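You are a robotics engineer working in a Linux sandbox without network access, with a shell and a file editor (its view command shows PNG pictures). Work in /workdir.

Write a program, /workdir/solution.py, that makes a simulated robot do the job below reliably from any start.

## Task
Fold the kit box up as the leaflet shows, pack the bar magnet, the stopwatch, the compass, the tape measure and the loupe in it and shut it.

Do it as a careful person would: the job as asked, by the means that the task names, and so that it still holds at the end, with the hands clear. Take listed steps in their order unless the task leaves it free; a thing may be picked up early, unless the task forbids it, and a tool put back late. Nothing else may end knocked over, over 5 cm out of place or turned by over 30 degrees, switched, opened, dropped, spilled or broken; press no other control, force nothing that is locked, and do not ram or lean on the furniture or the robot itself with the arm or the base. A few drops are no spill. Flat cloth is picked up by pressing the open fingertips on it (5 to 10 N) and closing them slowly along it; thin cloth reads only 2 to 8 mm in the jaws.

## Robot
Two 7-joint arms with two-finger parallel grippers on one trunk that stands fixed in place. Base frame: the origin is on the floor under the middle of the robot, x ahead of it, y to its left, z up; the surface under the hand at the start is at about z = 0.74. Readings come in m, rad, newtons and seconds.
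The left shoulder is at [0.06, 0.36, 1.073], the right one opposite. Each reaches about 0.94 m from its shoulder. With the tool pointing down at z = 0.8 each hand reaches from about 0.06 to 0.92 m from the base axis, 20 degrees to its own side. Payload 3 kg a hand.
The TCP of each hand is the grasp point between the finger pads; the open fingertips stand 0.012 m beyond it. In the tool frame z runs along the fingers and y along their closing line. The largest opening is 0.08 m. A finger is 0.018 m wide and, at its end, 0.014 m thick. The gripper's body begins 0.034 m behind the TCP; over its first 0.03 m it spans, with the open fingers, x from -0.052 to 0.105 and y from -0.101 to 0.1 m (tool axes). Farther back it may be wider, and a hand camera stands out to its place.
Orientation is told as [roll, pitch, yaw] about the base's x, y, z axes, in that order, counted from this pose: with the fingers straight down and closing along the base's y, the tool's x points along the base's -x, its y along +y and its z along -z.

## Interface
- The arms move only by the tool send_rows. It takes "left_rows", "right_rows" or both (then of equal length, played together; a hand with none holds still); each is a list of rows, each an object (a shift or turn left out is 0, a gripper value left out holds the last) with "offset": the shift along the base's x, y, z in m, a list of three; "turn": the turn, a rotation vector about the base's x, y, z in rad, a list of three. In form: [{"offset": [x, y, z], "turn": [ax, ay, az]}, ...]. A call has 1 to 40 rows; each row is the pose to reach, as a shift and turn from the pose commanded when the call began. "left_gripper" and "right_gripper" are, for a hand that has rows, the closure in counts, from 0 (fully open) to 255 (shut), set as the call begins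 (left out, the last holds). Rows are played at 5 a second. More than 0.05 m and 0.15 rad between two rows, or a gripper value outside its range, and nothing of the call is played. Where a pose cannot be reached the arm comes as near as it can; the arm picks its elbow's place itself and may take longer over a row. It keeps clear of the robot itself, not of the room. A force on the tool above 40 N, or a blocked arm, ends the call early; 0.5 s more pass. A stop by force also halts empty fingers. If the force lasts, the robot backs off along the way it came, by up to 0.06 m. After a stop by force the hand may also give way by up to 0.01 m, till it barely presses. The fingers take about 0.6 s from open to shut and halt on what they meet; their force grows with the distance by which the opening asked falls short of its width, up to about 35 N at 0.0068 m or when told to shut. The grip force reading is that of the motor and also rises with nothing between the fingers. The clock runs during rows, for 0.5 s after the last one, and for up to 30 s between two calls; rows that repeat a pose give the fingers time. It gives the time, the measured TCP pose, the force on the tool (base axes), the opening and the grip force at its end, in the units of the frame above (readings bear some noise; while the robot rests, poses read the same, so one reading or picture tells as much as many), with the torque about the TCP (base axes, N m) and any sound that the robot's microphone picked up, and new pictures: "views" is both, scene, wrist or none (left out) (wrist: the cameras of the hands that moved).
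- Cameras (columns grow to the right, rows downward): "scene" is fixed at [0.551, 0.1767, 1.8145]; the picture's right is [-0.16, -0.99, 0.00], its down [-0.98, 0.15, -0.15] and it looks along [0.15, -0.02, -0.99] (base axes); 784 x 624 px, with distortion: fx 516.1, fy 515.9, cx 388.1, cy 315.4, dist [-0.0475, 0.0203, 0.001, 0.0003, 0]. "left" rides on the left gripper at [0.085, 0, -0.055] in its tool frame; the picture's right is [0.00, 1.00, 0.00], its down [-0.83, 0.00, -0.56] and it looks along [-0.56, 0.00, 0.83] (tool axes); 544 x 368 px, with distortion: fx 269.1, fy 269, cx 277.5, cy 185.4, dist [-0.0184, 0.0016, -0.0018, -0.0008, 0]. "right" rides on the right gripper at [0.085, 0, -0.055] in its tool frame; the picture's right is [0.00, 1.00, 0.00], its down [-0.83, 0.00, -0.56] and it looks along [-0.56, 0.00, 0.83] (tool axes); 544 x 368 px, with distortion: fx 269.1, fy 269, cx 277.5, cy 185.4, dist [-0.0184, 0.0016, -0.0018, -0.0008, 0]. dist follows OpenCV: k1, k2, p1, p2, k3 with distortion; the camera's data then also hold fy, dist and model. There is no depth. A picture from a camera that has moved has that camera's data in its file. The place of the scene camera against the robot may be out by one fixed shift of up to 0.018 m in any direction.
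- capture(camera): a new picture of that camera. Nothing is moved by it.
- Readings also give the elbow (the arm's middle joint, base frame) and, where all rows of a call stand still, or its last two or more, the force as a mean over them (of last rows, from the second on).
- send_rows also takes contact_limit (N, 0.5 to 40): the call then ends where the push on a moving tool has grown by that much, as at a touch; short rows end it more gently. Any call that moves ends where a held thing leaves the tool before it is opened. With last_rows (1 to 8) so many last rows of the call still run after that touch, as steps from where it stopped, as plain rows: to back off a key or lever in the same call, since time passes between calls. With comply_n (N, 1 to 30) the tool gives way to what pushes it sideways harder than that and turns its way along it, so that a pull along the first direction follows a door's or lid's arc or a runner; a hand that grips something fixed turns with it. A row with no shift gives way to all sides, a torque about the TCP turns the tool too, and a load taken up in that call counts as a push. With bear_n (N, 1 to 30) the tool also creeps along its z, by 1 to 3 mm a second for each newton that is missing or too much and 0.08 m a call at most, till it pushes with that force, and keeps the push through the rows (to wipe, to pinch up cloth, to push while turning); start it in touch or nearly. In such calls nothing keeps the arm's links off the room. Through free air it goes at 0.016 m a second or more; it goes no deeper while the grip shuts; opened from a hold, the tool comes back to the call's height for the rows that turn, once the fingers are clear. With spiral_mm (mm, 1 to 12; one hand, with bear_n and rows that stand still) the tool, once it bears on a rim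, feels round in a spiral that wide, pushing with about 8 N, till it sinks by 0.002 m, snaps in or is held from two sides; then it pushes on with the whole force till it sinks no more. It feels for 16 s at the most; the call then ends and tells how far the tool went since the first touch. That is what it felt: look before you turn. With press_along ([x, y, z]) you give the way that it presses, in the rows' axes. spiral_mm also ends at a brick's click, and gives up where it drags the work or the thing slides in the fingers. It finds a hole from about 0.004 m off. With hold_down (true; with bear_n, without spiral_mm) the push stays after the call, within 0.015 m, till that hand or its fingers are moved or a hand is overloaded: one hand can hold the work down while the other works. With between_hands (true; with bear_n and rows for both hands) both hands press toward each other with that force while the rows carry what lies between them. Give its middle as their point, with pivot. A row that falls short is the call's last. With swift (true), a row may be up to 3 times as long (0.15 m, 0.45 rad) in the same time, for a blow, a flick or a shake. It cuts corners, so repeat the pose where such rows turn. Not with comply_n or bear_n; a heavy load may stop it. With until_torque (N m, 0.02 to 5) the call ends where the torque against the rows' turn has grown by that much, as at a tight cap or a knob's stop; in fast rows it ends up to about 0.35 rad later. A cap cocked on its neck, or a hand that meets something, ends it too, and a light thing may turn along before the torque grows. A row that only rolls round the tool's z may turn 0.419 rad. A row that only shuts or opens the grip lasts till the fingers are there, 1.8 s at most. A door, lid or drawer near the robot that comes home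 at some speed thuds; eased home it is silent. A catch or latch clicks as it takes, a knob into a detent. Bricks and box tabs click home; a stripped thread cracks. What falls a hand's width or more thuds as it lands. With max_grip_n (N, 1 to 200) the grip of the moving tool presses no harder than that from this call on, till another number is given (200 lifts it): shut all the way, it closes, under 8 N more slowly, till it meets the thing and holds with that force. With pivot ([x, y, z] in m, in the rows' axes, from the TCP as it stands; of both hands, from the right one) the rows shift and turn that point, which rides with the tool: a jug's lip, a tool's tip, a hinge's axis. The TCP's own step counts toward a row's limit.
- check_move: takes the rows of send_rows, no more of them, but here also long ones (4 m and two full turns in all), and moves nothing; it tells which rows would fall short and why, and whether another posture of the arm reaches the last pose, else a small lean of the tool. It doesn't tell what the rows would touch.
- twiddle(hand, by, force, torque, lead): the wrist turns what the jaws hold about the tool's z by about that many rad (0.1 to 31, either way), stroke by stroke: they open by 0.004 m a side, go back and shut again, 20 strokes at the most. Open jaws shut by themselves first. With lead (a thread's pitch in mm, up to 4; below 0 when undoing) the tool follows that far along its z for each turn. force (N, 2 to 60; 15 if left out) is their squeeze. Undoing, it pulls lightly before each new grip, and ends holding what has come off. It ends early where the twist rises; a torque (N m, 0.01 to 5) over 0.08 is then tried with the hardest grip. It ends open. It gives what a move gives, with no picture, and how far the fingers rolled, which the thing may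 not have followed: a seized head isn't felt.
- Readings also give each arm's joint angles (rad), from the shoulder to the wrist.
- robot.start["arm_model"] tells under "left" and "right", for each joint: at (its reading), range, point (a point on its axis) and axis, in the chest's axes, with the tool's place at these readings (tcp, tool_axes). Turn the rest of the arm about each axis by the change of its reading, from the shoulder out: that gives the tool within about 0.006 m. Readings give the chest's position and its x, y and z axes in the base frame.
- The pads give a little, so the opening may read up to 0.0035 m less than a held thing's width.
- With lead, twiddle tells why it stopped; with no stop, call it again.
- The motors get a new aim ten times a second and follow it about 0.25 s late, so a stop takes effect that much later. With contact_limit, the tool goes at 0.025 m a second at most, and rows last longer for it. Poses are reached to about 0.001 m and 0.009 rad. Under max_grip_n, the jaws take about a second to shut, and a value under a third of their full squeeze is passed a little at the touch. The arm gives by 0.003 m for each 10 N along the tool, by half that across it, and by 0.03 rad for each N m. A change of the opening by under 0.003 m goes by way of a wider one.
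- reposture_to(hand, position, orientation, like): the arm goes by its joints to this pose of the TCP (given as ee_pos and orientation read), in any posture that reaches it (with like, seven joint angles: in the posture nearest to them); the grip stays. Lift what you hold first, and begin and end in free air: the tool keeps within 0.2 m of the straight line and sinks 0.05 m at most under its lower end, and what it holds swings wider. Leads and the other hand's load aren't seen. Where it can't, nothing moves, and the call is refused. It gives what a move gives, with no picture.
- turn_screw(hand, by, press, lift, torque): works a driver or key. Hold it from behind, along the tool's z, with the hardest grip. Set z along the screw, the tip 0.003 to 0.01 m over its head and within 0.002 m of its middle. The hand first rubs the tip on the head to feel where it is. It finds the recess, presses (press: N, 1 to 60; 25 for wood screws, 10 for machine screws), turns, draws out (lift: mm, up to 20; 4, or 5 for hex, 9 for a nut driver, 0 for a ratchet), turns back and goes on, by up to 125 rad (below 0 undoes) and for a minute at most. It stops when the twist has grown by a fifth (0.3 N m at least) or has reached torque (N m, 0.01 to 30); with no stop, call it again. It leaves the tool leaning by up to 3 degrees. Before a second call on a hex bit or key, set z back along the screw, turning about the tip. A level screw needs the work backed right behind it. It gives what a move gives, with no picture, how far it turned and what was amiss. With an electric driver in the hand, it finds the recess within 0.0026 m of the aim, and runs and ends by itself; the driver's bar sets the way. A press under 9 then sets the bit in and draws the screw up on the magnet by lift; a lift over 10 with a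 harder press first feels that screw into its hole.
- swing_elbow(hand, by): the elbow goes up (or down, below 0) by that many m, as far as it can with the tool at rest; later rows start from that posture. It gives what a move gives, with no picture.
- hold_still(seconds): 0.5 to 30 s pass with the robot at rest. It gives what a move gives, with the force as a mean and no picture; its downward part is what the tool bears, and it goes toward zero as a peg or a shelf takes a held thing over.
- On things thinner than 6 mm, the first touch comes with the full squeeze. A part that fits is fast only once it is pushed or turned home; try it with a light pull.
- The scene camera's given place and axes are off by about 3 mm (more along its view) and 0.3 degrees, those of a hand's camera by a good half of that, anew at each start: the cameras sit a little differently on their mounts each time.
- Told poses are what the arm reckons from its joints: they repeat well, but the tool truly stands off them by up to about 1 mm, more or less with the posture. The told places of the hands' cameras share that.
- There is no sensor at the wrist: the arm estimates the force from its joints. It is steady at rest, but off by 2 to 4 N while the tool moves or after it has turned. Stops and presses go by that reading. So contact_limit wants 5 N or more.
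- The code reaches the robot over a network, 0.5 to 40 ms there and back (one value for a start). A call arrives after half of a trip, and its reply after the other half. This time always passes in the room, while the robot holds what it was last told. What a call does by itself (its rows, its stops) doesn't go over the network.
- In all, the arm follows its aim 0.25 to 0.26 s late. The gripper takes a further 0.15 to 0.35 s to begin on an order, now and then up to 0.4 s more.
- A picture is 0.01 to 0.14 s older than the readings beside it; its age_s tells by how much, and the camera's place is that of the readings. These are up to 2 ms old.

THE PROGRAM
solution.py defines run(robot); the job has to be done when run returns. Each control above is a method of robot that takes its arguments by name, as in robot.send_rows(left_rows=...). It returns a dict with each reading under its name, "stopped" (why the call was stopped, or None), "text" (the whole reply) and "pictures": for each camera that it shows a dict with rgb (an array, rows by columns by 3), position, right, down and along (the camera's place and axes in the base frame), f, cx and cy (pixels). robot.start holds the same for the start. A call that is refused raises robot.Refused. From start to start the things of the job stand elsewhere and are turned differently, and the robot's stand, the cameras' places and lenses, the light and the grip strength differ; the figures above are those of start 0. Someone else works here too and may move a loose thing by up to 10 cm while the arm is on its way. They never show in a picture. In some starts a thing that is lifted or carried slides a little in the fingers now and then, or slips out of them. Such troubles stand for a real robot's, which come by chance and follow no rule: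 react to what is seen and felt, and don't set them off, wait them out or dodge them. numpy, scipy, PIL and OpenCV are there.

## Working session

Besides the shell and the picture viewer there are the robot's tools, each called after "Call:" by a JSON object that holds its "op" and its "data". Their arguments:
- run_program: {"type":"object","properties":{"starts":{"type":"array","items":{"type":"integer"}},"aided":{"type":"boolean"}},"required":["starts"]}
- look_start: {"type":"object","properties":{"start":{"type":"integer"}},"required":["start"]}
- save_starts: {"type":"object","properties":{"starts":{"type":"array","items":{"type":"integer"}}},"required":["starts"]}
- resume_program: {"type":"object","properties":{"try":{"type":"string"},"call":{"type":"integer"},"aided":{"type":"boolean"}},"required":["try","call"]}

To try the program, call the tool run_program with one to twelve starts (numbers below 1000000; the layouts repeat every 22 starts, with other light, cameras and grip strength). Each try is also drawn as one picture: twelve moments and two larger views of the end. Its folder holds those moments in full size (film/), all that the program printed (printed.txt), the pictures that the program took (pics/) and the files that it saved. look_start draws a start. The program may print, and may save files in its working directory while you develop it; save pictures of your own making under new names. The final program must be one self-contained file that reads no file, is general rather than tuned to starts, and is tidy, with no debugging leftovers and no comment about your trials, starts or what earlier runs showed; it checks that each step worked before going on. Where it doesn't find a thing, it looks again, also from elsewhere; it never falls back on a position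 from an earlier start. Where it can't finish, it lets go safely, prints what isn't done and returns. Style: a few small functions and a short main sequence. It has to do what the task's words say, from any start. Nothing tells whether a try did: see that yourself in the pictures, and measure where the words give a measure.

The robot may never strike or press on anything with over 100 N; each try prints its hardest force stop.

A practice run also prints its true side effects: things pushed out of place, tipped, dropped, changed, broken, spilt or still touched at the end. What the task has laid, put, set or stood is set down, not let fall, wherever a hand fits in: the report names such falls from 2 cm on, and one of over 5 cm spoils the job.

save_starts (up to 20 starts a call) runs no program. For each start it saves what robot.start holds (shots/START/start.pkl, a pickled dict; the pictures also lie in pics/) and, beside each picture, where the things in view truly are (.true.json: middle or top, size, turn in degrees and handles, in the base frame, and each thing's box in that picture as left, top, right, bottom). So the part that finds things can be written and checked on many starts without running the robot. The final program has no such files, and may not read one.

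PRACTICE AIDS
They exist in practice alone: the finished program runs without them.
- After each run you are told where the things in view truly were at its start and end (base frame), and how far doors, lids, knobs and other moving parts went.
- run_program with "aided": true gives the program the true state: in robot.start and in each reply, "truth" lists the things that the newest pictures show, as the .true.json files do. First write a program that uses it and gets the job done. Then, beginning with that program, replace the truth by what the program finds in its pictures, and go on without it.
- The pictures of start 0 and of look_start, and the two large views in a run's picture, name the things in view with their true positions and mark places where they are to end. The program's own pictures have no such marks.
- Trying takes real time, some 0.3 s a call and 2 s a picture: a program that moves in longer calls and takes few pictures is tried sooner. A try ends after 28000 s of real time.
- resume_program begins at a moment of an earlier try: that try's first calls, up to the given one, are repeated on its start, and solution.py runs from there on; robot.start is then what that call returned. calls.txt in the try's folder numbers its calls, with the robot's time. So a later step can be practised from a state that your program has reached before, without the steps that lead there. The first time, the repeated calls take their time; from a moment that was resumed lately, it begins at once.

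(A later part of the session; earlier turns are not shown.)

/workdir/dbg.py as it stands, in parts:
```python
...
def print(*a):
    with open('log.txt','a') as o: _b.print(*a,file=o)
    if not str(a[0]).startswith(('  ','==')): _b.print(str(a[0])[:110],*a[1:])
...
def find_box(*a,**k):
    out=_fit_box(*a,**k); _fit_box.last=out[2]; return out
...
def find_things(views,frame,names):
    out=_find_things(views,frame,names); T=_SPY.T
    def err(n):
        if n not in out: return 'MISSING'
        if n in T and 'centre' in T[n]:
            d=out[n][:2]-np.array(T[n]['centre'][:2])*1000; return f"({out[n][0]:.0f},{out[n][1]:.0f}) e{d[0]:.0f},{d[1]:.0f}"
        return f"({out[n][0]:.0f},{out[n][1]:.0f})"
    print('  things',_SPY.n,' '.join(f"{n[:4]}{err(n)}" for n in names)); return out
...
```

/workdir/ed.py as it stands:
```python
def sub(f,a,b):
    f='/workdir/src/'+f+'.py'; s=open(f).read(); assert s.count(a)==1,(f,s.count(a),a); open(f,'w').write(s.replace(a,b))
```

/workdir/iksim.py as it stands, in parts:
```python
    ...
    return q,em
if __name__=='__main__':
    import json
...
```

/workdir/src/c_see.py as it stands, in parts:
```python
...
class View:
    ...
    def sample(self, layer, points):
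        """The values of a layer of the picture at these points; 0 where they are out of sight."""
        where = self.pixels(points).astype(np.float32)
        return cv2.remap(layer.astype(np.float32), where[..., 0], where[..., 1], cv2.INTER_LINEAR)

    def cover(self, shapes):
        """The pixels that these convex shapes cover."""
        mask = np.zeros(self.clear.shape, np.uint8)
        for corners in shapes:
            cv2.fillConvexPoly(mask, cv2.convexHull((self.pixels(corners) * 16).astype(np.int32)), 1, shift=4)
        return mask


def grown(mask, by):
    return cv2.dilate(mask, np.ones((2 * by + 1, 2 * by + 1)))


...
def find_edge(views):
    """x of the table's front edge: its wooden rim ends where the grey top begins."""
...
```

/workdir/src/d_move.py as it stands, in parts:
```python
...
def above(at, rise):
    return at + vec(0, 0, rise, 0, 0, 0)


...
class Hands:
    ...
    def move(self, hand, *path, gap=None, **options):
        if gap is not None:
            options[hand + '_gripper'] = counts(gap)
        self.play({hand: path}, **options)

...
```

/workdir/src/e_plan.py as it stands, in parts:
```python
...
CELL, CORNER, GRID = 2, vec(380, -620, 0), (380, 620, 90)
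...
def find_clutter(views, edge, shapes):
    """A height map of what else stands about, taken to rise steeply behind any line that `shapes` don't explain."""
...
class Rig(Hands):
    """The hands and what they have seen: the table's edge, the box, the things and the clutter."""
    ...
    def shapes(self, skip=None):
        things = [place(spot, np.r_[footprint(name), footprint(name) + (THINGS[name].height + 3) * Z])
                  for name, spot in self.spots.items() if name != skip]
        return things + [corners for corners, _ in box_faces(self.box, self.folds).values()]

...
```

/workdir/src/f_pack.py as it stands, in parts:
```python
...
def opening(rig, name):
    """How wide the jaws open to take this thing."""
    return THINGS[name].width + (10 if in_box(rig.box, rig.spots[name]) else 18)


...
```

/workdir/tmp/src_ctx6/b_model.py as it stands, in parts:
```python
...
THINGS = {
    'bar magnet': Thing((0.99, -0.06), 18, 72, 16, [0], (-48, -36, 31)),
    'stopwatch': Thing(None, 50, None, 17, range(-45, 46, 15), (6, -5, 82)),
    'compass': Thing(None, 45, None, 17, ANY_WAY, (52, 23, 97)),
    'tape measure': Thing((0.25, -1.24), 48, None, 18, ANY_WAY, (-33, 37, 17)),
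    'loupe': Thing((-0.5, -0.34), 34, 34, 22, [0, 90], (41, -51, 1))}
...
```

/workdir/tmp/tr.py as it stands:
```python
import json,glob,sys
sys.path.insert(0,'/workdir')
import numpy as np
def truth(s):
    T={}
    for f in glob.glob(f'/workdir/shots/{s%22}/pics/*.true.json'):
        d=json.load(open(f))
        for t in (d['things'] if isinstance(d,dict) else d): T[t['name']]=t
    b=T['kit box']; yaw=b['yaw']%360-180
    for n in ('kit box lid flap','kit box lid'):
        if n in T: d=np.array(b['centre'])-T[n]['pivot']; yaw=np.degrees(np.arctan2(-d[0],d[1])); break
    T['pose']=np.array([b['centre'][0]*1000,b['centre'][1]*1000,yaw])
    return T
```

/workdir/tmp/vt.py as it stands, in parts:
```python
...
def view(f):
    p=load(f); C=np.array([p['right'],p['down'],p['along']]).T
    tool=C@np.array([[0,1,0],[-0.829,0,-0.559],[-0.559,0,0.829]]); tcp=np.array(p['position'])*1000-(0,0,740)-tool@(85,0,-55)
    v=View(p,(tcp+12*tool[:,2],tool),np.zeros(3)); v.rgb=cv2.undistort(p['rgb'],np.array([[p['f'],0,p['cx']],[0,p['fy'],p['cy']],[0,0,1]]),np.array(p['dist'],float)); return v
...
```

```bash
cd /workdir; cat src/g_*.py
```

```text
# ---------------------------------------------------------------- folding

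class Stroke(namedtuple('Stroke', 'hand crease out length lean')):
    """How one finger of the open hand swings a panel, from behind its rim, round its crease."""

    def at(self, angle, slack=-2, depth=12):
        R = axes(self.lean)
        with_pad = abs(R[:, 1] @ self.out) > 0.5
        push = R[:, int(with_pad)] * -np.sign(R[:, int(with_pad)] @ self.out)
        along = ray(angle, self.out, Z)
        edge = vec(*self.crease, 2.5) + self.length * along + 1.5 * ray(angle - 90, self.out, Z)
        touch = edge + depth * (R[:, 2] if along @ push < 0 else -along) - slack * push
        return pose(touch + (40 * push if with_pad else 47 * R[:, 1] - 9 * push), self.lean)

    def aside(self, at):
        """A pose over this one, farther from the other hand and easy for the wrist."""
        return at + (0, 35 * SIDE[self.hand], 60, 0, 0, -at[5])

    def hover(self, rig, angle=0):
        rig.move(self.hand, above(self.at(angle, 10, 16), 120), gap=OPEN)

    def get_behind(self, rig, angle=0):
        start = self.at(angle, 10, 16)
        rig.move(self.hand, self.aside(backed(start, 65)), backed(start, 65), gap=OPEN)
        rig.move(self.hand, start, step=15)

    def bend(self, rig, first, last, seconds=5, step=5):
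        """Bend the crease past where it is to stay, hold it there and ease it back."""
        rig.move(self.hand, *(self.at(angle) for angle in np.arange(last, first - 1, -5)[::-1]), step=step)
        rig.wait(seconds)
        rest = last / 2 - 5
        rig.move(self.hand, *(self.at(angle, 3) for angle in np.arange(last - 5, rest, -10)),
                 self.at(rest, 6), self.at(rest, 8, -15), step=2 * step)
        at = rig.pose(self.hand)
        rig.move(self.hand, above(at, 4), above(at, 20), self.aside(at))


FAR_SIDE = Stroke('left', (86.6, 35), X, 51.6, (-90, -10, 22))
NEAR_SIDE = Stroke('left', (-86.6, 35), -X, 51.6, (-90, -10, -20))
FRONT = Stroke('left', (-71, 81.5), Y, 106, (0, -20, 0))
BACK = Stroke('right', (-61, -81.5), -Y, 204, (90, 24, 0))
FAR_WING = Stroke('right', (82, -250), X, 42, (90, 14, 22))
NEAR_WING = Stroke('right', (-82, -254), -X, 42, (90, 24, -20))
FLAP = Stroke('right', (-61, -285.6), -Y, 43.4, (90, 24, 0))
ON_FRONT = pose((0, 163, 0), (-90, -10, 0))
ON_LID = pose((5, -176, 0), (90, -36, 0))
BY_FAR_SIDE = pose((86.6, 28, 31), (-90, -12, 0))
BY_NEAR_SIDE = pose((-86.6, -45, 28), (90, 20, 0))
SQUARE = 158                    # a crease that was held this far over springs back to about a right angle


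def on_floor(pitch):
    """The right hand with one fingertip on the floor and one on the lid."""
    return pose((0, -102, 0), (0, 0, pitch))


def hold_down(rig, hand, at, force=22, gap=OPEN):
    rig.move(hand, level(at, 110), gap=gap)
    rig.press(hand, at, force)


def stands_at(rig, inward):
    return bool(np.all(np.abs(rig.box - rig.work_frame(inward)) < (6, 12, 1.5)))


def slide_to_edge(rig):
    """Slide the blank under two fingertips till its near side overhangs the table's edge."""
    rig.look()
    if not stands_at(rig, AT_EDGE):
        hold_down(rig, 'right', on_floor(-8), 15)
        held, lag = rig.pose('right'), vec(0, 0, 0.3 * rig.box[2])
        rig.box = rig.work_frame(AT_EDGE)
        rig.frame = rig.box - lag
        rig.bear('right', 15, held, step=7)
        rig.lift('right', 40)
        return AGAIN


def rock(rig, hand, pivot, angle, force):
    start = rig.pose(hand)
    rig.bear(hand, force, *(pose(pivot + turn(Y, a) @ (start[:3] - pivot), start[3:] + (0, 0, a))
                            for a in np.linspace(0, angle, 11)))


def seesaw(rig, holder, at, stroke):
    """Rock the blank over the table's edge, so that the stroke's finger gets under a panel on its far side."""
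    pivot = vec(rig.edge_at(at[1]), at[1], 0)
    stroke.hover(rig)
    hold_down(rig, holder, pose(pivot + 24 * X, at[3:]), 12)
    rock(rig, holder, pivot, -9.5, 12)
    closing = axes(stroke.lean)[:, 1]
    under = [pose(vec(*stroke.crease, z) + (stroke.length + out) * X - 40 * closing * np.sign(closing[0]), stroke.lean)
             for out, z in ((9, 40), (9, 6), (-11, 6))]
    rig.move(stroke.hand, under[0])
    rig.move(stroke.hand, *under[1:], step=8)
    rock(rig, holder, pivot, 10.5, 20)


def fold_far_side(rig):
    if rig.folds.get('far side', 0) < 25:
        if not stands_at(rig, AT_EDGE):
            insist(rig, slide_to_edge, tries=8)
        seesaw(rig, 'right', pose((0, -55, 0), (90, 16, 0)), FAR_SIDE)
        FAR_SIDE.bend(rig, 20, 80, seconds=0.5)
        rig.lift('right', 70)
        rig.folds['far side'] = 38
    hold_down(rig, 'right', on_floor(-4))
    FAR_SIDE.get_behind(rig, rig.folds['far side'] - 5)
    FAR_SIDE.bend(rig, rig.folds['far side'], SQUARE)
    rig.let_up('right')


def fold_near_side(rig):
    hold_down(rig, 'right', on_floor(10))
    angle = rig.folds.get('near side', 0) * 0.8
    NEAR_SIDE.get_behind(rig, angle)
    NEAR_SIDE.bend(rig, angle, SQUARE)
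    rig.let_up('right')


def fold_ear(rig, hand, sx, sy):
    """Swing an ear in with a finger's corner, then pinch it against its side so that it stays square."""
    def corner(angle):
        lean = (-90 * sy, -8 * sy, sx * np.interp(angle, (25, 70), (18, 0)))
        touch = vec(sx * 89, sy * 78.3, 20) + 1.5 * ray(angle, sx * X, sy * Y) + 47 * ray(angle + 90, sx * X, sy * Y)
        return pose(touch + axes(lean) @ (9, -28 * sx * sy, 0), lean)

    def beside(x, y, z=24):
        return pose((sx * x, sy * y, z), (-90 * sy, -8 * sy, 0))

    rig.move(hand, level(corner(-36), 100), gap=56)
    rig.move(hand, corner(-36), step=25)
    rig.move(hand, *map(corner, [*range(-30, 101, 10), 100, 100, 100, 100]), step=7)
    rig.move(hand, beside(30, 108), beside(45, 130), beside(84, 130), step=20)
    rig.move(hand, beside(84, 70), beside(78, 50), step=7)
    rig.grip(hand, 19)
    rig.wait(4)
    rig.grip(hand, 56)
    rig.move(hand, beside(84, 70), beside(84, 92), beside(84, 92, 100), step=15)


def fold_ears(rig, which):
    hand, holder, at, sy = ('left', 'right', on_floor(4), 1) if which == 'front' else ('right', 'left', ON_FRONT, -1)
    hold_down(rig, holder, at, 24)
    for end, sx in (('near', -1), ('far', 1)):
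        if rig.folds.get(f'{end} {which} ear', 0) < 65:
            fold_ear(rig, hand, sx, sy)
    rig.let_up(holder)


def grip_wall(rig, hand, at, goal):
    """Pinch a wall of the box and set the box down in the frame `goal` by it."""
    rig.move(hand, level(at, 100), gap=46)
    rig.move(hand, at, step=20)
    if not 1 < rig.grip(hand, 0) < 14:
        raise Trouble('the grip on the wall missed')
    rig.box = rig.frame = goal
    rig.move(hand, at, step=8)


def release_wall(rig, hand):
    rig.grip(hand, 40)
    rig.lift(hand, 90)


def roll_front_wall(rig):
    """Raise the front wall and roll its inner wall over the ears, till the left hand straddles both."""
    def hook(y, z, roll=20):
        return pose(vec(40, y, z) + 27 * axes((0, -roll, 0))[:, 1], (0, -roll, 0))

    def arc(y, z, radius, angles):
        return [hook(*(vec(y, z, 0) + radius * ray(angle))[:2]) for angle in angles]

    grip_wall(rig, 'right', BY_NEAR_SIDE, rig.work_frame(AT_EDGE))
    if rig.folds.get('front', 0) < 25:
        FRONT.get_behind(rig)
        FRONT.bend(rig, 0, 80, seconds=1, step=10)
    rig.move('left', hook(192, 140), hook(192, 52), gap=40)
    rig.move('left', *arc(81.5, 2.5, 92, range(30, 91, 10)), step=10)
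    rig.move('left', *arc(77, 55, 39, range(100, 171, 10)), hook(37, 53), step=4)
    release_wall(rig, 'right')
    for at in (hook(38, 48, 15), hook(39, 40, 10), hook(40, 33, 6), hook(41, 22, 0)):
        rig.feel('left', at, step=2, limit=15)


def fold_front(rig):
    """Pinch the inner wall against the front wall and push it down with the palm till its tabs click home."""
    roll_front_wall(rig)
    heard = rig.clicks
    for z, squeeze in zip((17, 15, 13, 13, 12, 11, 10, 10), (10, 10, 10, 6, 10, 4, 14, 8)):
        rig.grip('left', 28)
        rig.feel('left', pose((40, 72, z), UPRIGHT), step=2, limit=15)
        if rig.grip('left', 0) < 11:
            rig.wait(3)
            rig.grip('left', 0, squeeze)
            for force in (12, 20, 28):
                rig.bear('left', force)
        if rig.clicks > heard:
            rig.grip('left', 14)
            rig.bear('left', 25)
            rig.folds.update(top=90, inner=90)
            return release_wall(rig, 'left')
    rig.grip('left', OPEN)
    raise Trouble('the tabs did not click home')


def raise_lid(rig, last, seconds):
    """Hold the box by its far side at the table's edge, and bend the back wall up by the lid's rim."""
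    stroke = BACK._replace(length=BACK.length + 43.4 * (rig.folds.get('flap', 0) < 45))
    angle = max(rig.folds.get('back', 0), 0)
    grip_wall(rig, 'left', BY_FAR_SIDE, rig.work_frame(AT_EDGE))
    stroke.get_behind(rig, max(angle - 5, 0))
    stroke.bend(rig, angle, last, seconds, step=12)


def crease_back(rig):
    """Crease the back wall upright, then lay it and the lid down again to have them flat for their own creases."""
    raise_lid(rig, 90, seconds=0.5)
    flat = pose((0, -190, 0), UPRIGHT)
    rig.move('right', level(rig.pose('right'), 250), *(pose((0, -150, z), UPRIGHT) for z in (250, 170)))
    rig.move('right', level(flat, 34), step=12)
    rig.press('right', flat, 15)
    rig.wait(5)
    rig.lift('right', 90)
    release_wall(rig, 'left')


def set_box(rig, inward):
    """Set the box this far from the table's edge, unless it stands there."""
    if not stands_at(rig, inward):
        grip_wall(rig, 'left', BY_FAR_SIDE, rig.work_frame(inward))
        release_wall(rig, 'left')
        return AGAIN


def reach_lid(rig):
    """Take the left hand over the box to the lid, with the box by the edge and the right hand out of its way."""
    set_box(rig, AT_EDGE)
    FAR_WING.hover(rig)
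    rig.move('left', pose((0, -60, 160), ON_LID[3:]))


def fold_far_wing(rig):
    reach_lid(rig)
    angle = rig.folds.get('far wing', 0)
    if angle < 30:
        seesaw(rig, 'left', ON_LID, FAR_WING)
    else:
        hold_down(rig, 'left', ON_LID - (20, 0, 0, 0, 0, 0), gap=50)
        FAR_WING.get_behind(rig, angle - 10)
    FAR_WING.bend(rig, max(angle, 25), SQUARE)
    rig.let_up('left')


def fold_near_wing_and_flap(rig):
    rig.straighten('right', inward=0.8)
    reach_lid(rig)
    hold_down(rig, 'left', ON_LID, 25, gap=50)
    for name, stroke, last in (('near wing', NEAR_WING, SQUARE), ('flap', FLAP, 135)):
        angle = max(rig.folds.get(name, 0), 0)
        if angle < 0.52 * last:
            rig.move('right', level(rig.pose('right'), 120))
            stroke.get_behind(rig, angle * 0.8)
            stroke.bend(rig, angle, last)
    rig.let_up('left')


def stand_lid(rig):
    rig.look('back')
    raise_lid(rig, 90, seconds=1)
    rig.box = rig.frame = rig.work_frame(INWARD)
    rig.move('left', BY_FAR_SIDE, step=8)
    release_wall(rig, 'left')


def on_lid(angle, back=90):
    """The right hand with its front finger on the lid and its rear finger behind the back wall."""
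    lean = (0, 32, 0)
    R = axes(lean)
    crease = vec(0, -81.5, 2.5) + 51.3 * ray(back, -Y, Z) + 1.5 * ray(angle - 90, -Y, Z)
    if angle < 58:
        return pose(crease + 152.8 * ray(angle, -Y, Z) + R @ (0, -54, 16), lean)
    if angle < 148:
        radius = np.interp(angle, (58, 80, 112, 148), (137, 130, 130, 91))
        return pose(crease + radius * ray(angle, -Y, Z) - 54 * R[:, 1], lean)
    y, slope = 80 * R[1, 1] - np.interp(angle, (152, 165), (88.5, 83.5)), np.radians(180 - angle)
    return pose(vec(0, y, 53.8 + (y + 81.5) * np.tan(slope) + 1.5 / np.cos(slope)) - 40 * R[:, 1], lean)


def on_flap(y, z):
    """The left hand with the leading face of its fingers here."""
    lean = (-90, -35, 0)
    return pose(vec(0, y, z) + 9 * axes(lean)[:, 0], lean)


def swing_lid(rig):
    """Swing the lid over with the right hand till its wings are in the box, which the left hand backs."""
    start = on_lid(25, 25) - (0, 20, 0, 0, 0, 0)
    rig.play({'left': [on_flap(125, 130), on_flap(100, 47)], 'right': [above(start, 150), start]})
    rig.move('left', on_flap(84, 47), step=5)
    rig.move('right', *(on_lid(angle, angle) for angle in range(25, 91, 5)), step=20)
    rig.move('right', *map(on_lid, range(93, 130, 3)), step=10)
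    rig.move('left', on_flap(130, 110), step=20)
    for angle in (136, 142, 148, 152):
        if rig.feel('right', on_lid(angle), step=3, limit=15) > 5:
            raise Trouble("the lid's wings do not go in")


def shut_lid(rig):
    """Guide the flap in behind the front wall with the left hand, and press the lid flush."""
    set_box(rig, INWARD)
    swing_lid(rig)
    rig.move('left', on_flap(110, 110), on_flap(82, 108), step=20)
    rig.move('left', on_flap(72, 104), on_flap(58, 97), step=3)
    rig.play({'left': [on_flap(64, 70)], 'right': [on_lid(165)]}, step=3)
    rig.play({'left': [on_flap(67, 70)], 'right': [on_lid(168)]}, step=1.5)
    rig.move('left', on_flap(76, 72), on_flap(130, 90), step=10)
    if rig.feel('right', on_lid(180), step=1.5, limit=15) > 6:
        raise Trouble("the lid's flap does not go in")
    rig.wait(5)
    rig.move('right', *(rig.pose('right') + (0, -y, z, 0, 0, 0) for y, z in ((4, 4), (20, 40), (90, 120))), step=15)
    flush = pose((0, 70, 54), (-90, 0, 0))
    rig.move('left', above(flush, 50), above(flush, 25))
    rig.feel('left', above(flush, -4), step=1.5, limit=8)
    rig.wait(5)
    proud = rig.pose('left')[2] - flush[2]
    rig.lift('left', 50)
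    rig.wait(3)
    if proud > 5:
        raise Trouble('the lid does not go home')
```

```bash
cd /workdir; cat ed.py; cat tmp/vt.py; cat tmp/t7.py; ls runs | tail -30; ls runs/051_start123/pics | head -60
```

```text
def sub(f,a,b):
    f='/workdir/src/'+f+'.py'; s=open(f).read(); assert s.count(a)==1,(f,s.count(a),a); open(f,'w').write(s.replace(a,b))
from tr import *
from lib import load
exec(''.join(open(f'/workdir/src/{n}.py').read() for n in ('a_head','b_model','c_see')))
np.set_printoptions(precision=1,suppress=True,linewidth=200)
def view(f):
    p=load(f); C=np.array([p['right'],p['down'],p['along']]).T
    tool=C@np.array([[0,1,0],[-0.829,0,-0.559],[-0.559,0,0.829]]); tcp=np.array(p['position'])*1000-(0,0,740)-tool@(85,0,-55)
    v=View(p,(tcp+12*tool[:,2],tool),np.zeros(3)); v.rgb=cv2.undistort(p['rgb'],np.array([[p['f'],0,p['cx']],[0,p['fy'],p['cy']],[0,0,1]]),np.array(p['dist'],float)); return v
def show(v,frame,folds):
    im=v.rgb[:,:,::-1].copy(); m=np.repeat(((v.card(520)+1)*127).astype(np.uint8)[...,None],3,2)
    for c,n in box_faces(frame,folds).values():
        for i in (im,m): cv2.polylines(i,[(v.pixels(c)*16).astype(np.int32)],True,(0,255,0),1,cv2.LINE_AA,4)
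    return im,m
import sys; sys.path.insert(0,'/workdir')
exec(open('/workdir/tmp/vt.py').read())
exec(''.join(open(f'/workdir/src/{n}.py').read() for n in ('d_move','e_plan','f_pack')))
d='/workdir/runs/047_start119/pics/'
vs=[view(d+'005_left.png'),view(d+'006_right.png')]
e=find_edge(vs); fr,fo,fit=find_box(vs,e,{}); print(e,fr,fit)
sp=find_things(vs,fr,THINGS); print(sp)
sh=[c for c,_ in box_faces(fr,{}).values()]
cl=find_clutter(vs,e,sh); print(cl.max(), (cl>0).mean()); S=Space(sh,cl); print(S.room(np.array([[600.,-400,5]])))
042_start112
042_start113
043_start114
043_start115
043_start116
043_start117
044_start117
045_start117
046_start117
046_start118
046_start119
046_start120
047_start117
047_start118
047_start119
047_start120
048_start121
048_start122
048_start123
048_start124
048_start125
048_start126
048_start127
048_start128
049_start126
050_start122
051_start122
051_start123
051_start125
051_start127
000_left.json
000_left.png
000_right.json
000_right.png
000_scene.json
000_scene.png
006_left.json
006_left.png
007_right.json
007_right.png
010_left.json
010_left.png
015_left.json
015_left.png
021_right.json
021_right.png
026_right.json
026_right.png
030_left.json
030_left.png
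031_right.json
031_right.png
034_left.json
034_left.png
035_right.json
035_right.png
039_left.json
039_left.png
040_right.json
040_right.png
043_left.json
043_left.png
044_right.json
044_right.png
057_left.json
057_left.png
058_right.json
058_right.png
069_left.json
069_left.png
070_right.json
070_right.png
107_left.json
107_left.png
108_right.json
108_right.png
126_left.json
126_left.png
127_right.json
127_right.png
160_left.json
160_left.png
161_right.json
161_right.png
192_left.json
192_left.png
193_right.json
193_right.png
237_left.json
237_left.png
```

```bash
cd /workdir; cat > tmp/t8.py <<'EOF'
import sys,glob,os; sys.path.insert(0,'/workdir')
exec(open('/workdir/tmp/vt.py').read())
exec(''.join(open(f'/workdir/src/{n}.py').read() for n in ('d_move','e_plan','f_pack')))
def bearings(d):
    fs=sorted(glob.glob(d+'/pics/*_left.png')); 
    # pair after the four calibration pictures
    al=sorted(glob.glob(d+'/pics/*_left.png')+glob.glob(d+'/pics/*_right.png'))
    al=[a for a in al if not os.path.basename(a).startswith('000')]
    return al
rows=[]
for d in sys.argv[1:]:
    al=bearings('/workdir/runs/'+d)
    vs=[view(al[6]),view(al[7])]
    e=find_edge(vs); fr,fo,fit=find_box(vs,e,{}); sp=find_things(vs,fr,THINGS)
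    class R: pass
    r=R(); r.spots=sp; r.box=fr; r.folds={}
    sh=Rig.shapes(r)
    cl=find_clutter(vs,e,sh)
    out=[]
    for v in vs:
        lines = np.hypot(*np.gradient(cv2.GaussianBlur(v.colour[..., 2], (0, 0), 1))) > 0.025
        im=v.rgb[:,:,::-1].copy()
        lines2 = lines & ((grown(v.cover(sh), 10) | grown(np.uint8(~v.clear), 3)) == 0)
        im2=im.copy(); im2[lines]=(255,0,0); im2[lines2]=(0,0,255)
        out.append(im2)
    m=cv2.resize(np.flip(cl,(0,1)),(600,368),interpolation=cv2.INTER_NEAREST)
    m=np.dstack([np.where(m>0,80+m//2,0).astype(np.uint8)]*3)
    rows.append(np.hstack(out+[m]))
    print(d,[os.path.basename(a) for a in al[6:8]],e,fr,[ (y, int(np.argmax(cl[:,(y+620)//2]>0))*2+380) for y in range(-150,561,50)])
cv2.imwrite('/workdir/tmp/s.png',np.vstack(rows))
EOF
cd tmp; python3 t8.py 051_start123 051_start122 051_start125
```

```text
051_start123 ['030_left.png', '031_right.png'] 518.0 [722.4  58.5 -16.3] [(-150, 956), (-100, 876), (-50, 874), (0, 884), (50, 902), (100, 916), (150, 916), (200, 1004), (250, 380), (300, 380), (350, 956), (400, 380), (450, 380), (500, 380), (550, 544)]
051_start122 ['030_left.png', '031_right.png'] 520.0 [719.   30.4 -10.8] [(-150, 872), (-100, 882), (-50, 888), (0, 900), (50, 910), (100, 918), (150, 926), (200, 936), (250, 966), (300, 380), (350, 380), (400, 380), (450, 380), (500, 380), (550, 546)]
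051_start125 ['030_left.png', '031_right.png'] 517.5 [696.   49.4  13.8] [(-150, 900), (-100, 900), (-50, 900), (0, 894), (50, 894), (100, 898), (150, 900), (200, 938), (250, 1012), (300, 380), (350, 380), (400, 380), (450, 380), (500, 380), (550, 544)]
```

View /workdir/tmp/s.png

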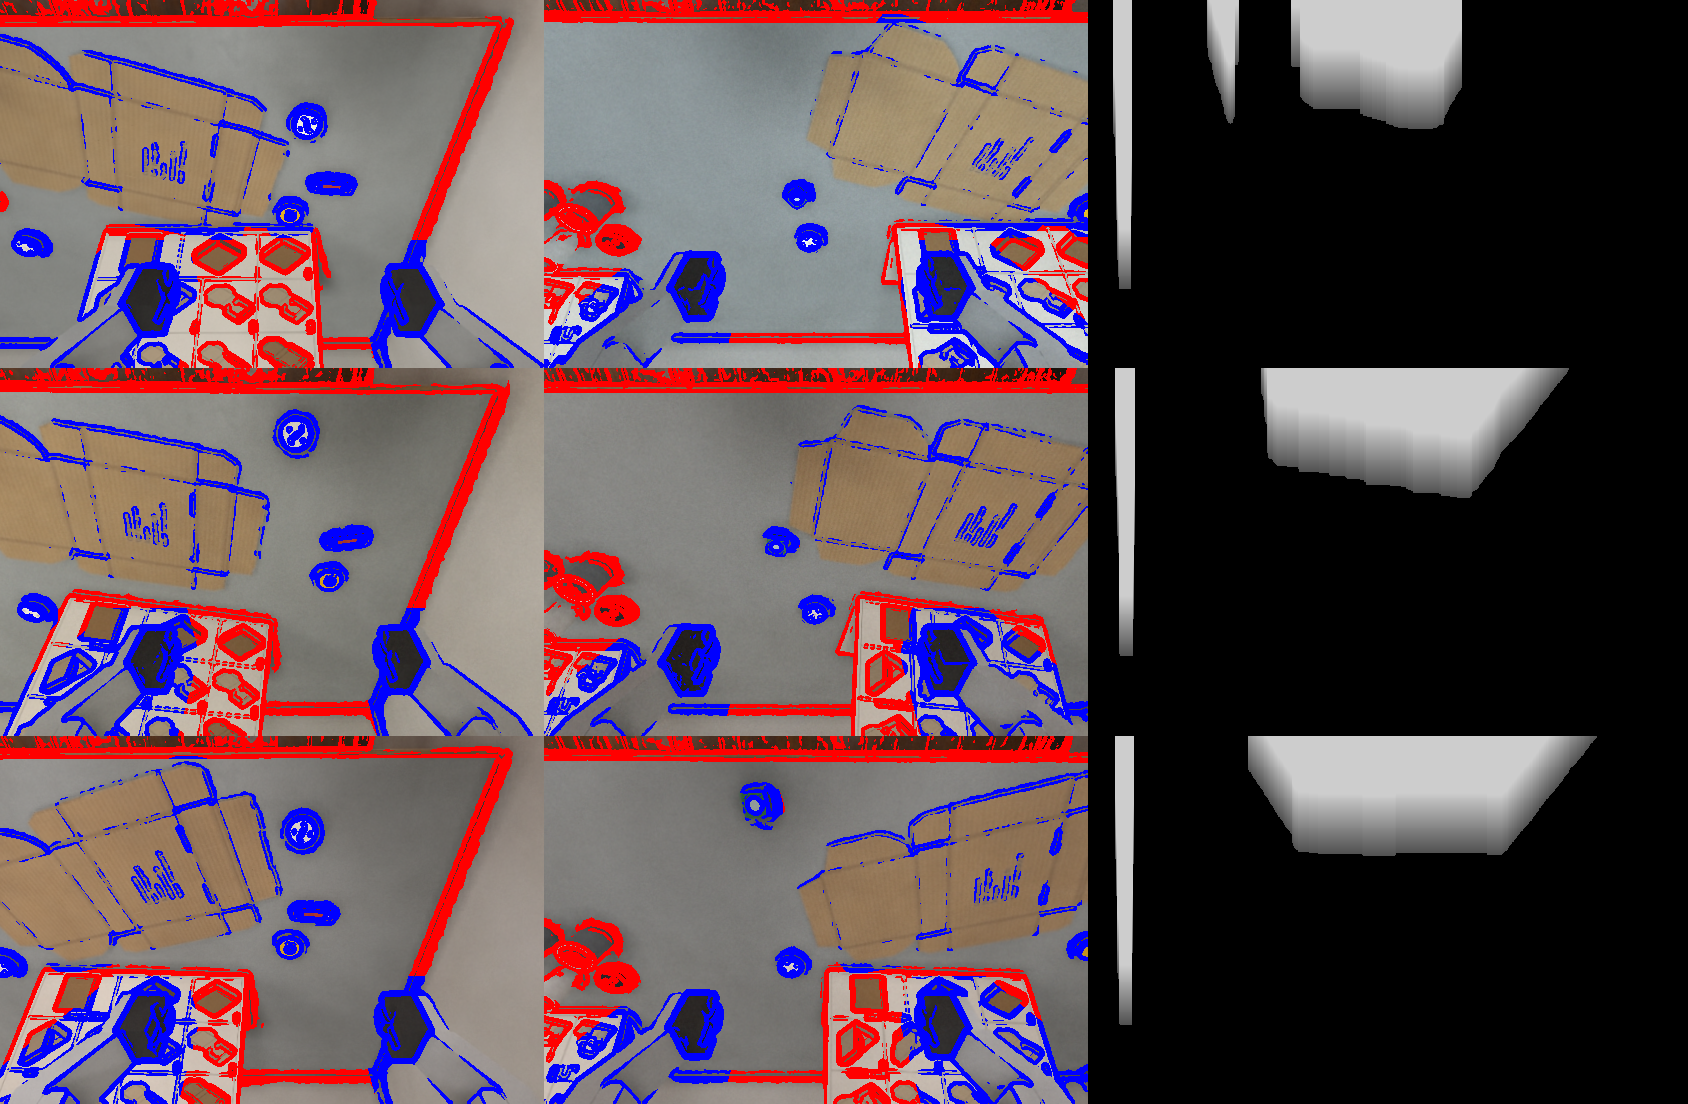

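```bash
cd /workdir; python3 - <<'EOF'
from ed import sub
sub('e_plan',"""        lines &= (grown(view.cover(shapes), 10) | grown(np.uint8(~view.clear), 3)) == 0
        _, labels, stats, _ = cv2.connectedComponentsWithStats(lines.astype(np.uint8))
""","""        lines &= (grown(view.cover(shapes), 8) | grown(np.uint8(~view.clear), 3)) == 0
        _, labels, stats, _ = cv2.connectedComponentsWithStats(grown(np.uint8(lines), 2))
""")
sub('f_pack',"abs(twist) < 150 and","abs(twist) < (125 if hand == 'left' else 150) and")
EOF
cat > tmp/t8.py <<'EOF'
import sys,glob,os; sys.path.insert(0,'/workdir')
exec(open('/workdir/tmp/vt.py').read())
exec(''.join(open(f'/workdir/src/{n}.py').read() for n in ('d_move','e_plan','f_pack')))
from multiprocessing import Pool
def one(d):
    al=sorted(glob.glob('/workdir/runs/'+d+'/pics/*_left.png')+glob.glob('/workdir/runs/'+d+'/pics/*_right.png'))
    al=[a for a in al if not os.path.basename(a).startswith('000')]
    vs=[view(al[6]),view(al[7])]
    e=find_edge(vs); fr,fo,fit=find_box(vs,e,{}); sp=find_things(vs,fr,THINGS)
    class R: pass
    r=R(); r.spots=sp; r.box=fr; r.folds={}
    sh=Rig.shapes(r)
    cl=find_clutter(vs,e,sh)
    # plan view
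    pts=np.moveaxis(np.indices(GRID[:2] + (1,))[..., 0], 0, -1) * CELL + CORNER
    im=np.zeros(GRID[:2]+(3,),np.float32); w=np.zeros(GRID[:2]+(1,),np.float32)
    for v in vs:
        c=v.sample(v.clear,pts)[...,None]; im+=c*np.dstack([v.sample(v.rgb[...,k],pts) for k in (2,1,0)]); w+=c
    im=(im/np.maximum(w,1e-3)).astype(np.uint8)
    b=np.uint8(cl>0); edge=b-cv2.erode(b,np.ones((3,3)))
    im[edge>0]=(0,0,255)
    im=np.flip(im,(0,1))[40:330].copy()
    cv2.putText(im,d,(5,280),0,0.5,(0,255,255),1)
    return im
if __name__=='__main__':
    ims=Pool(4).map(one,sys.argv[1:])
    while len(ims)%3: ims.append(ims[0]*0)
    cv2.imwrite('/workdir/tmp/s.png',np.vstack([np.hstack(ims[i:i+3]) for i in range(0,len(ims),3)]))
EOF
cd tmp; time python3 t8.py 047_start117 047_start118 047_start119 047_start120 048_start121 048_start122 048_start123 048_start124 048_start125 048_start126 048_start127 048_start128 043_start114 043_start115 043_start116
```

```text
real	0m5.013s
user	0m9.193s
sys	0m0.352s
```

View /workdir/tmp/s.png

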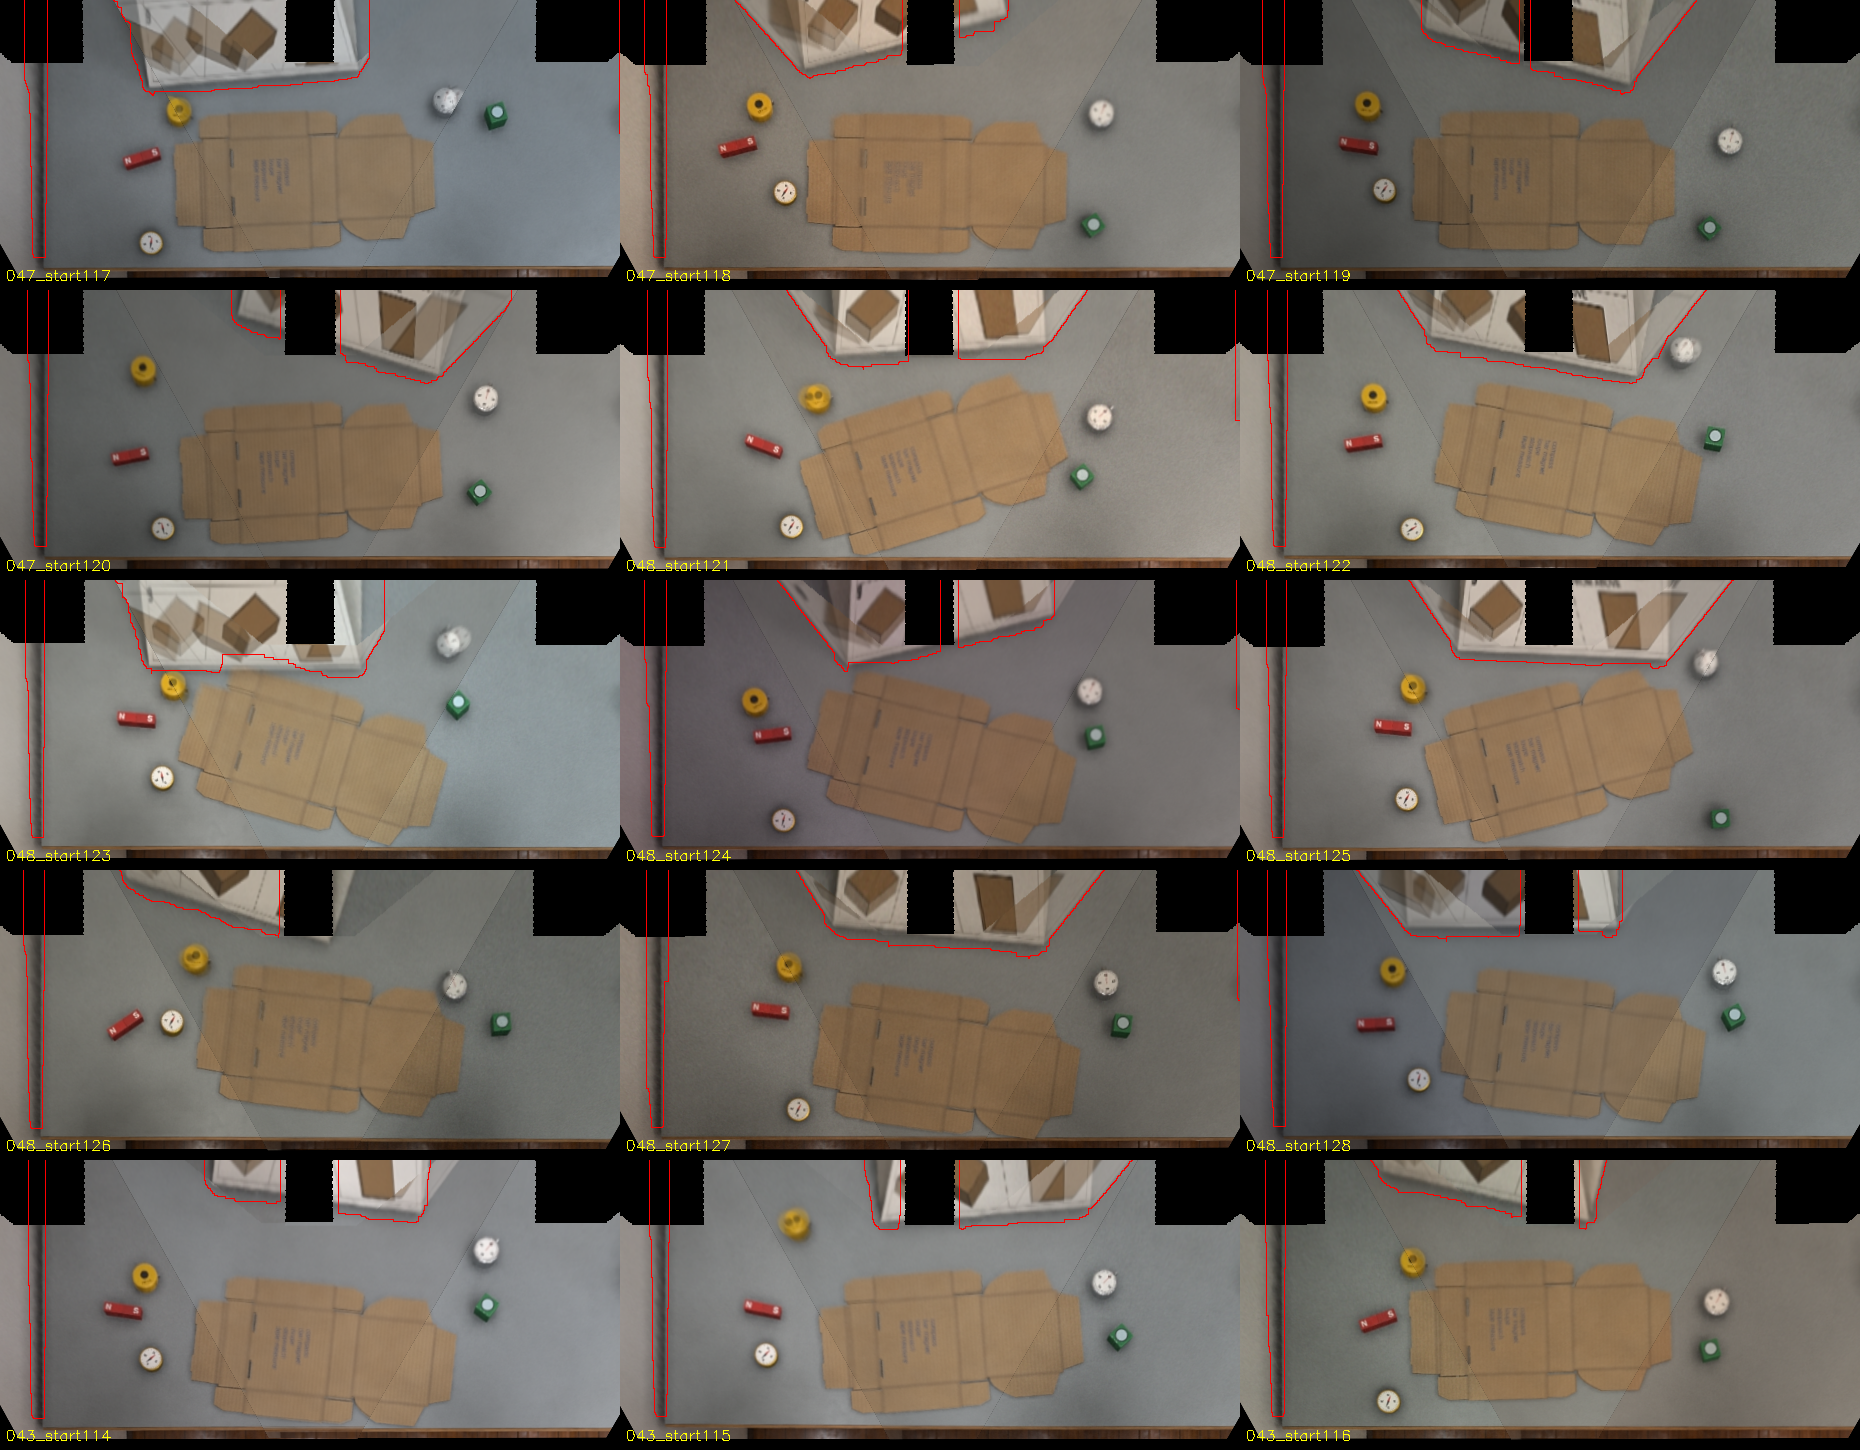

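```bash
cd /workdir; python3 - <<'EOF'
from ed import sub
sub('e_plan',"np.ones((21, 41))","np.ones((21, 59))")
sub('f_pack',"rig.move(hand, *[above(at, 70)] * 4, above(at, 24), gap=opening(rig, name), step=25)","rig.move(hand, *[above(at, 70)] * 4, gap=opening(rig, name))")
EOF
cat mk.py; python3 mk.py final; python3 mock.py 0 1 | tail -5; python3 mock.py 0.03 2 | tail -5; python3 mk.py verbose; cat dbg.py
```

```text
"""mk.py [final] | [stop=N] [verbose] [resume=RUN:STEP[:k]]  -> solution.py"""
import sys,glob,json
a=dict((x.split('=')+[1])[:2] for x in sys.argv[1:])
src=''.join(open(f).read() for f in sorted(glob.glob('/workdir/src/*.py')))
if 'final' not in a:
    res=None
    if 'resume' in a:
        run,step,*k=a['resume'].split(':'); d=glob.glob(f'/workdir/runs/{run}*')[0]
        res=[r for r in map(json.loads,open(d+'/states.txt')) if r['step']==int(step)][int(k[0]) if k else 0]
        print('resume',d,'call',res['call'])
    src+=f"\nRESUME={res!r}\nSTOP={a.get('stop')}\nVERBOSE={'verbose' in a}\n"+open('/workdir/dbg.py').read()
    if 'extra' in a: src+=open('/workdir/'+a['extra']).read()
open('/workdir/solution.py','w').write(src); compile(src,'solution.py','exec'); print(len(src.splitlines()),'lines')
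1233 lines
The box is folded, packed and shut.
emax 0.355 mock done 493 870
the grip on the tape measure missed
the grip on the tape measure missed
force
The box is folded, packed and shut.
emax 0.360 mock done 665 1091
1325 lines


# ======================= DEBUG HARNESS (never in the final file)
import zlib as _zlib, json as _json, time as _time
import builtins as _b
def print(*a):
    with open('log.txt','a') as o: _b.print(*a,file=o)
    if not str(a[0]).startswith(('  ','==')): _b.print(str(a[0])[:110],*a[1:])
np.set_printoptions(precision=1, suppress=True, linewidth=220)
_TRUE={'near side':'right side','far side':'left side','near front ear':'right front ear','far front ear':'left front ear','near back ear':'right back ear','far back ear':'left back ear','front':'front wall','top':'wall top','inner':'inner wall','back':'back wall','lid':'lid','near wing':'right lid wing','far wing':'left lid wing','flap':'lid flap'}
_SH=lambda n:''.join(w[0] for w in n.split()).upper() if ' ' in n else n[:3]
class _Spy:
    def __init__(s,r): s.r=r; s.n=0; s.T={}; s.start=r.start; s.Refused=r.Refused; s.t=0; s.emax=0
    def __getattr__(s,k):
        f=getattr(s.r,k)
        def g(**kw):
            s.n+=1
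            try: o=f(**kw)
            except s.r.Refused as e: print('   REFUSED',s.n,k,str(e)[:300]); raise
            s.t=o.get('time',s.t)
            if k=='capture':
                tr=o.get('truth') or []
                for t in (tr['things'] if isinstance(tr,dict) else tr): s.T[t['name']]=t
            else:
                s.T={}
                if k!='check_move':
                    with open('trace.txt','a') as tf: tf.write(_json.dumps(dict(n=s.n,k=k,kw=kw,**{a:o[a] for a in o if a.endswith(('joint angles','elbow','ee_pos','orientation'))}),default=lambda v:np.asarray(v).tolist())+'\n')
                else:
                    if 'every row' not in o['text']: print('   check',s.n,o['text'][:200])
                    return o
                odd=[l[:200] for l in o['text'].split('\n') if not l.startswith(('time','left_','right_','chest','left joints','right joints','stops so far','truth')) and 'as much as was asked' not in l]
                s.emax=max(getattr(s,'emax',0),o['left_elbow'][1])
                if k=='swing_elbow': print('   swing',s.n,o['left_elbow'])
                if odd: print('   !',s.n,k,odd)
                if o['left_elbow'][1]>0.43: print('   ! elbow',s.n,o['left_elbow'])
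                if VERBOSE and k=='send_rows': print('    ',s.n,' | '.join(f"{h[0]} {np.array(o[h+'_ee_pos'])*1000-(0,0,740)} F{np.array(o[h+'_wrist_force'])} g{o[h+'_finger_gap']*1000:.1f}" for h in HANDS if h+'_rows' in kw))
            return o
        return g
def _true_frame(T):
    b=T.get('kit box')
    if not b or 'centre' not in b: return None
    return vec(b['centre'][0]*1000,b['centre'][1]*1000,b['yaw']%360-180)
_fit_box=find_box
def find_box(*a,**k):
    out=_fit_box(*a,**k); _fit_box.last=out[2]; return out
_see=Rig.see_box
def _see_box(self,views,free):
    ok=_see(self,views,free); T=self.robot.T; tf=_true_frame(T)
    tr={n:T['kit box '+m]['now'] for n,m in _TRUE.items() if 'kit box '+m in T and 'now' in T['kit box '+m]}
    print(f"  see {self.robot.n} elb {self.reply['left_elbow'][1]:.2f} fit {_fit_box.last:.2f} box {self.box}",('err %s tilt %s'%(self.box-tf,T['kit box'].get('tilt')) if tf is not None else ''),' '.join(f"{_SH(n)}={self.folds[n]:.0f}" for n in free),'| true',' '.join(f"{_SH(n)}={a:.0f}" for n,a in tr.items() if abs(a)>1) if free else '')
    return ok
Rig.see_box=_see_box
_find_things=find_things
def find_things(views,frame,names):
    out=_find_things(views,frame,names); T=_SPY.T
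    def err(n):
        if n not in out: return 'MISSING'
        if n in T and 'centre' in T[n]:
            d=out[n][:2]-np.array(T[n]['centre'][:2])*1000; return f"({out[n][0]:.0f},{out[n][1]:.0f}) e{d[0]:.0f},{d[1]:.0f}"
        return f"({out[n][0]:.0f},{out[n][1]:.0f})"
    print('  things',_SPY.n,' '.join(f"{n[:4]}{err(n)}" for n in names)); return out
_carry=carry
def carry(rig,hand,shape,space,goal):
    print('  carry',rig.robot.n,hand,rig.pose(hand),f'gap {rig.gap(hand):.1f} ->',goal,'box',unplace(rig.box,goal[:3])[:2])
    ok=_carry(rig,hand,shape,space,goal); print('   arrived',ok,rig.pose(hand),f'gap {rig.gap(hand):.1f}') if not ok else 0; return ok
_run=run
def run(robot):
    global _SPY,Rig,STEPS
    _SPY=_Spy(robot); _Rig=Rig; allsteps=STEPS
    def make(r):
        rig=_Rig(r)
        if RESUME:
            rig.edge=RESUME['edge']; rig.box=vec(*RESUME['box']); rig.frame=vec(*RESUME['frame']); rig.folds=RESUME['folds']; rig.clicks=RESUME['clicks']
            rig.mount={h:vec(*m) for h,m in RESUME['mount'].items()}; rig.spots={n:vec(*p) for n,p in RESUME['spots'].items()}; _SPY.n=RESUME['call']; rig.clutter=np.frombuffer(_zlib.decompress(bytes.fromhex(RESUME['clutter'])),np.uint8).reshape(GRID[:2]) if RESUME['clutter'] else None
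        return rig
    Rig=make
    def wrap_step(i,what,f):
        def g(rig):
            print(f'== {i} {what} (call {_SPY.n}, t={_SPY.t:.0f}) emax {getattr(_SPY,"emax",0):.3f}'); _SPY.emax=0
            if rig.box is not None:
                with open('states.txt','a') as o: o.write(_json.dumps(dict(step=i,call=_SPY.n,edge=float(rig.edge),box=list(map(float,rig.box)),frame=list(map(float,rig.frame)),folds={k:float(v) for k,v in rig.folds.items()},clicks=rig.clicks,clutter=_zlib.compress(rig.clutter.tobytes(),9).hex() if rig.clutter is not None else None,mount={h:list(map(float,m)) for h,m in rig.mount.items()},spots={n:list(map(float,p)) for n,p in rig.spots.items()}))+'\n')
            ok=f(rig)
            if i==0: print('  edge',rig.edge,'mount',rig.mount)
            return ok
        return g
    STEPS=[(w,wrap_step(i,w,f),*n) for i,(w,f,*n) in enumerate(allsteps)][(RESUME['step'] if RESUME else 0):STOP]
    _run(_SPY)
    print('END t',_SPY.t,getattr(_SPY,'emax',0))
```

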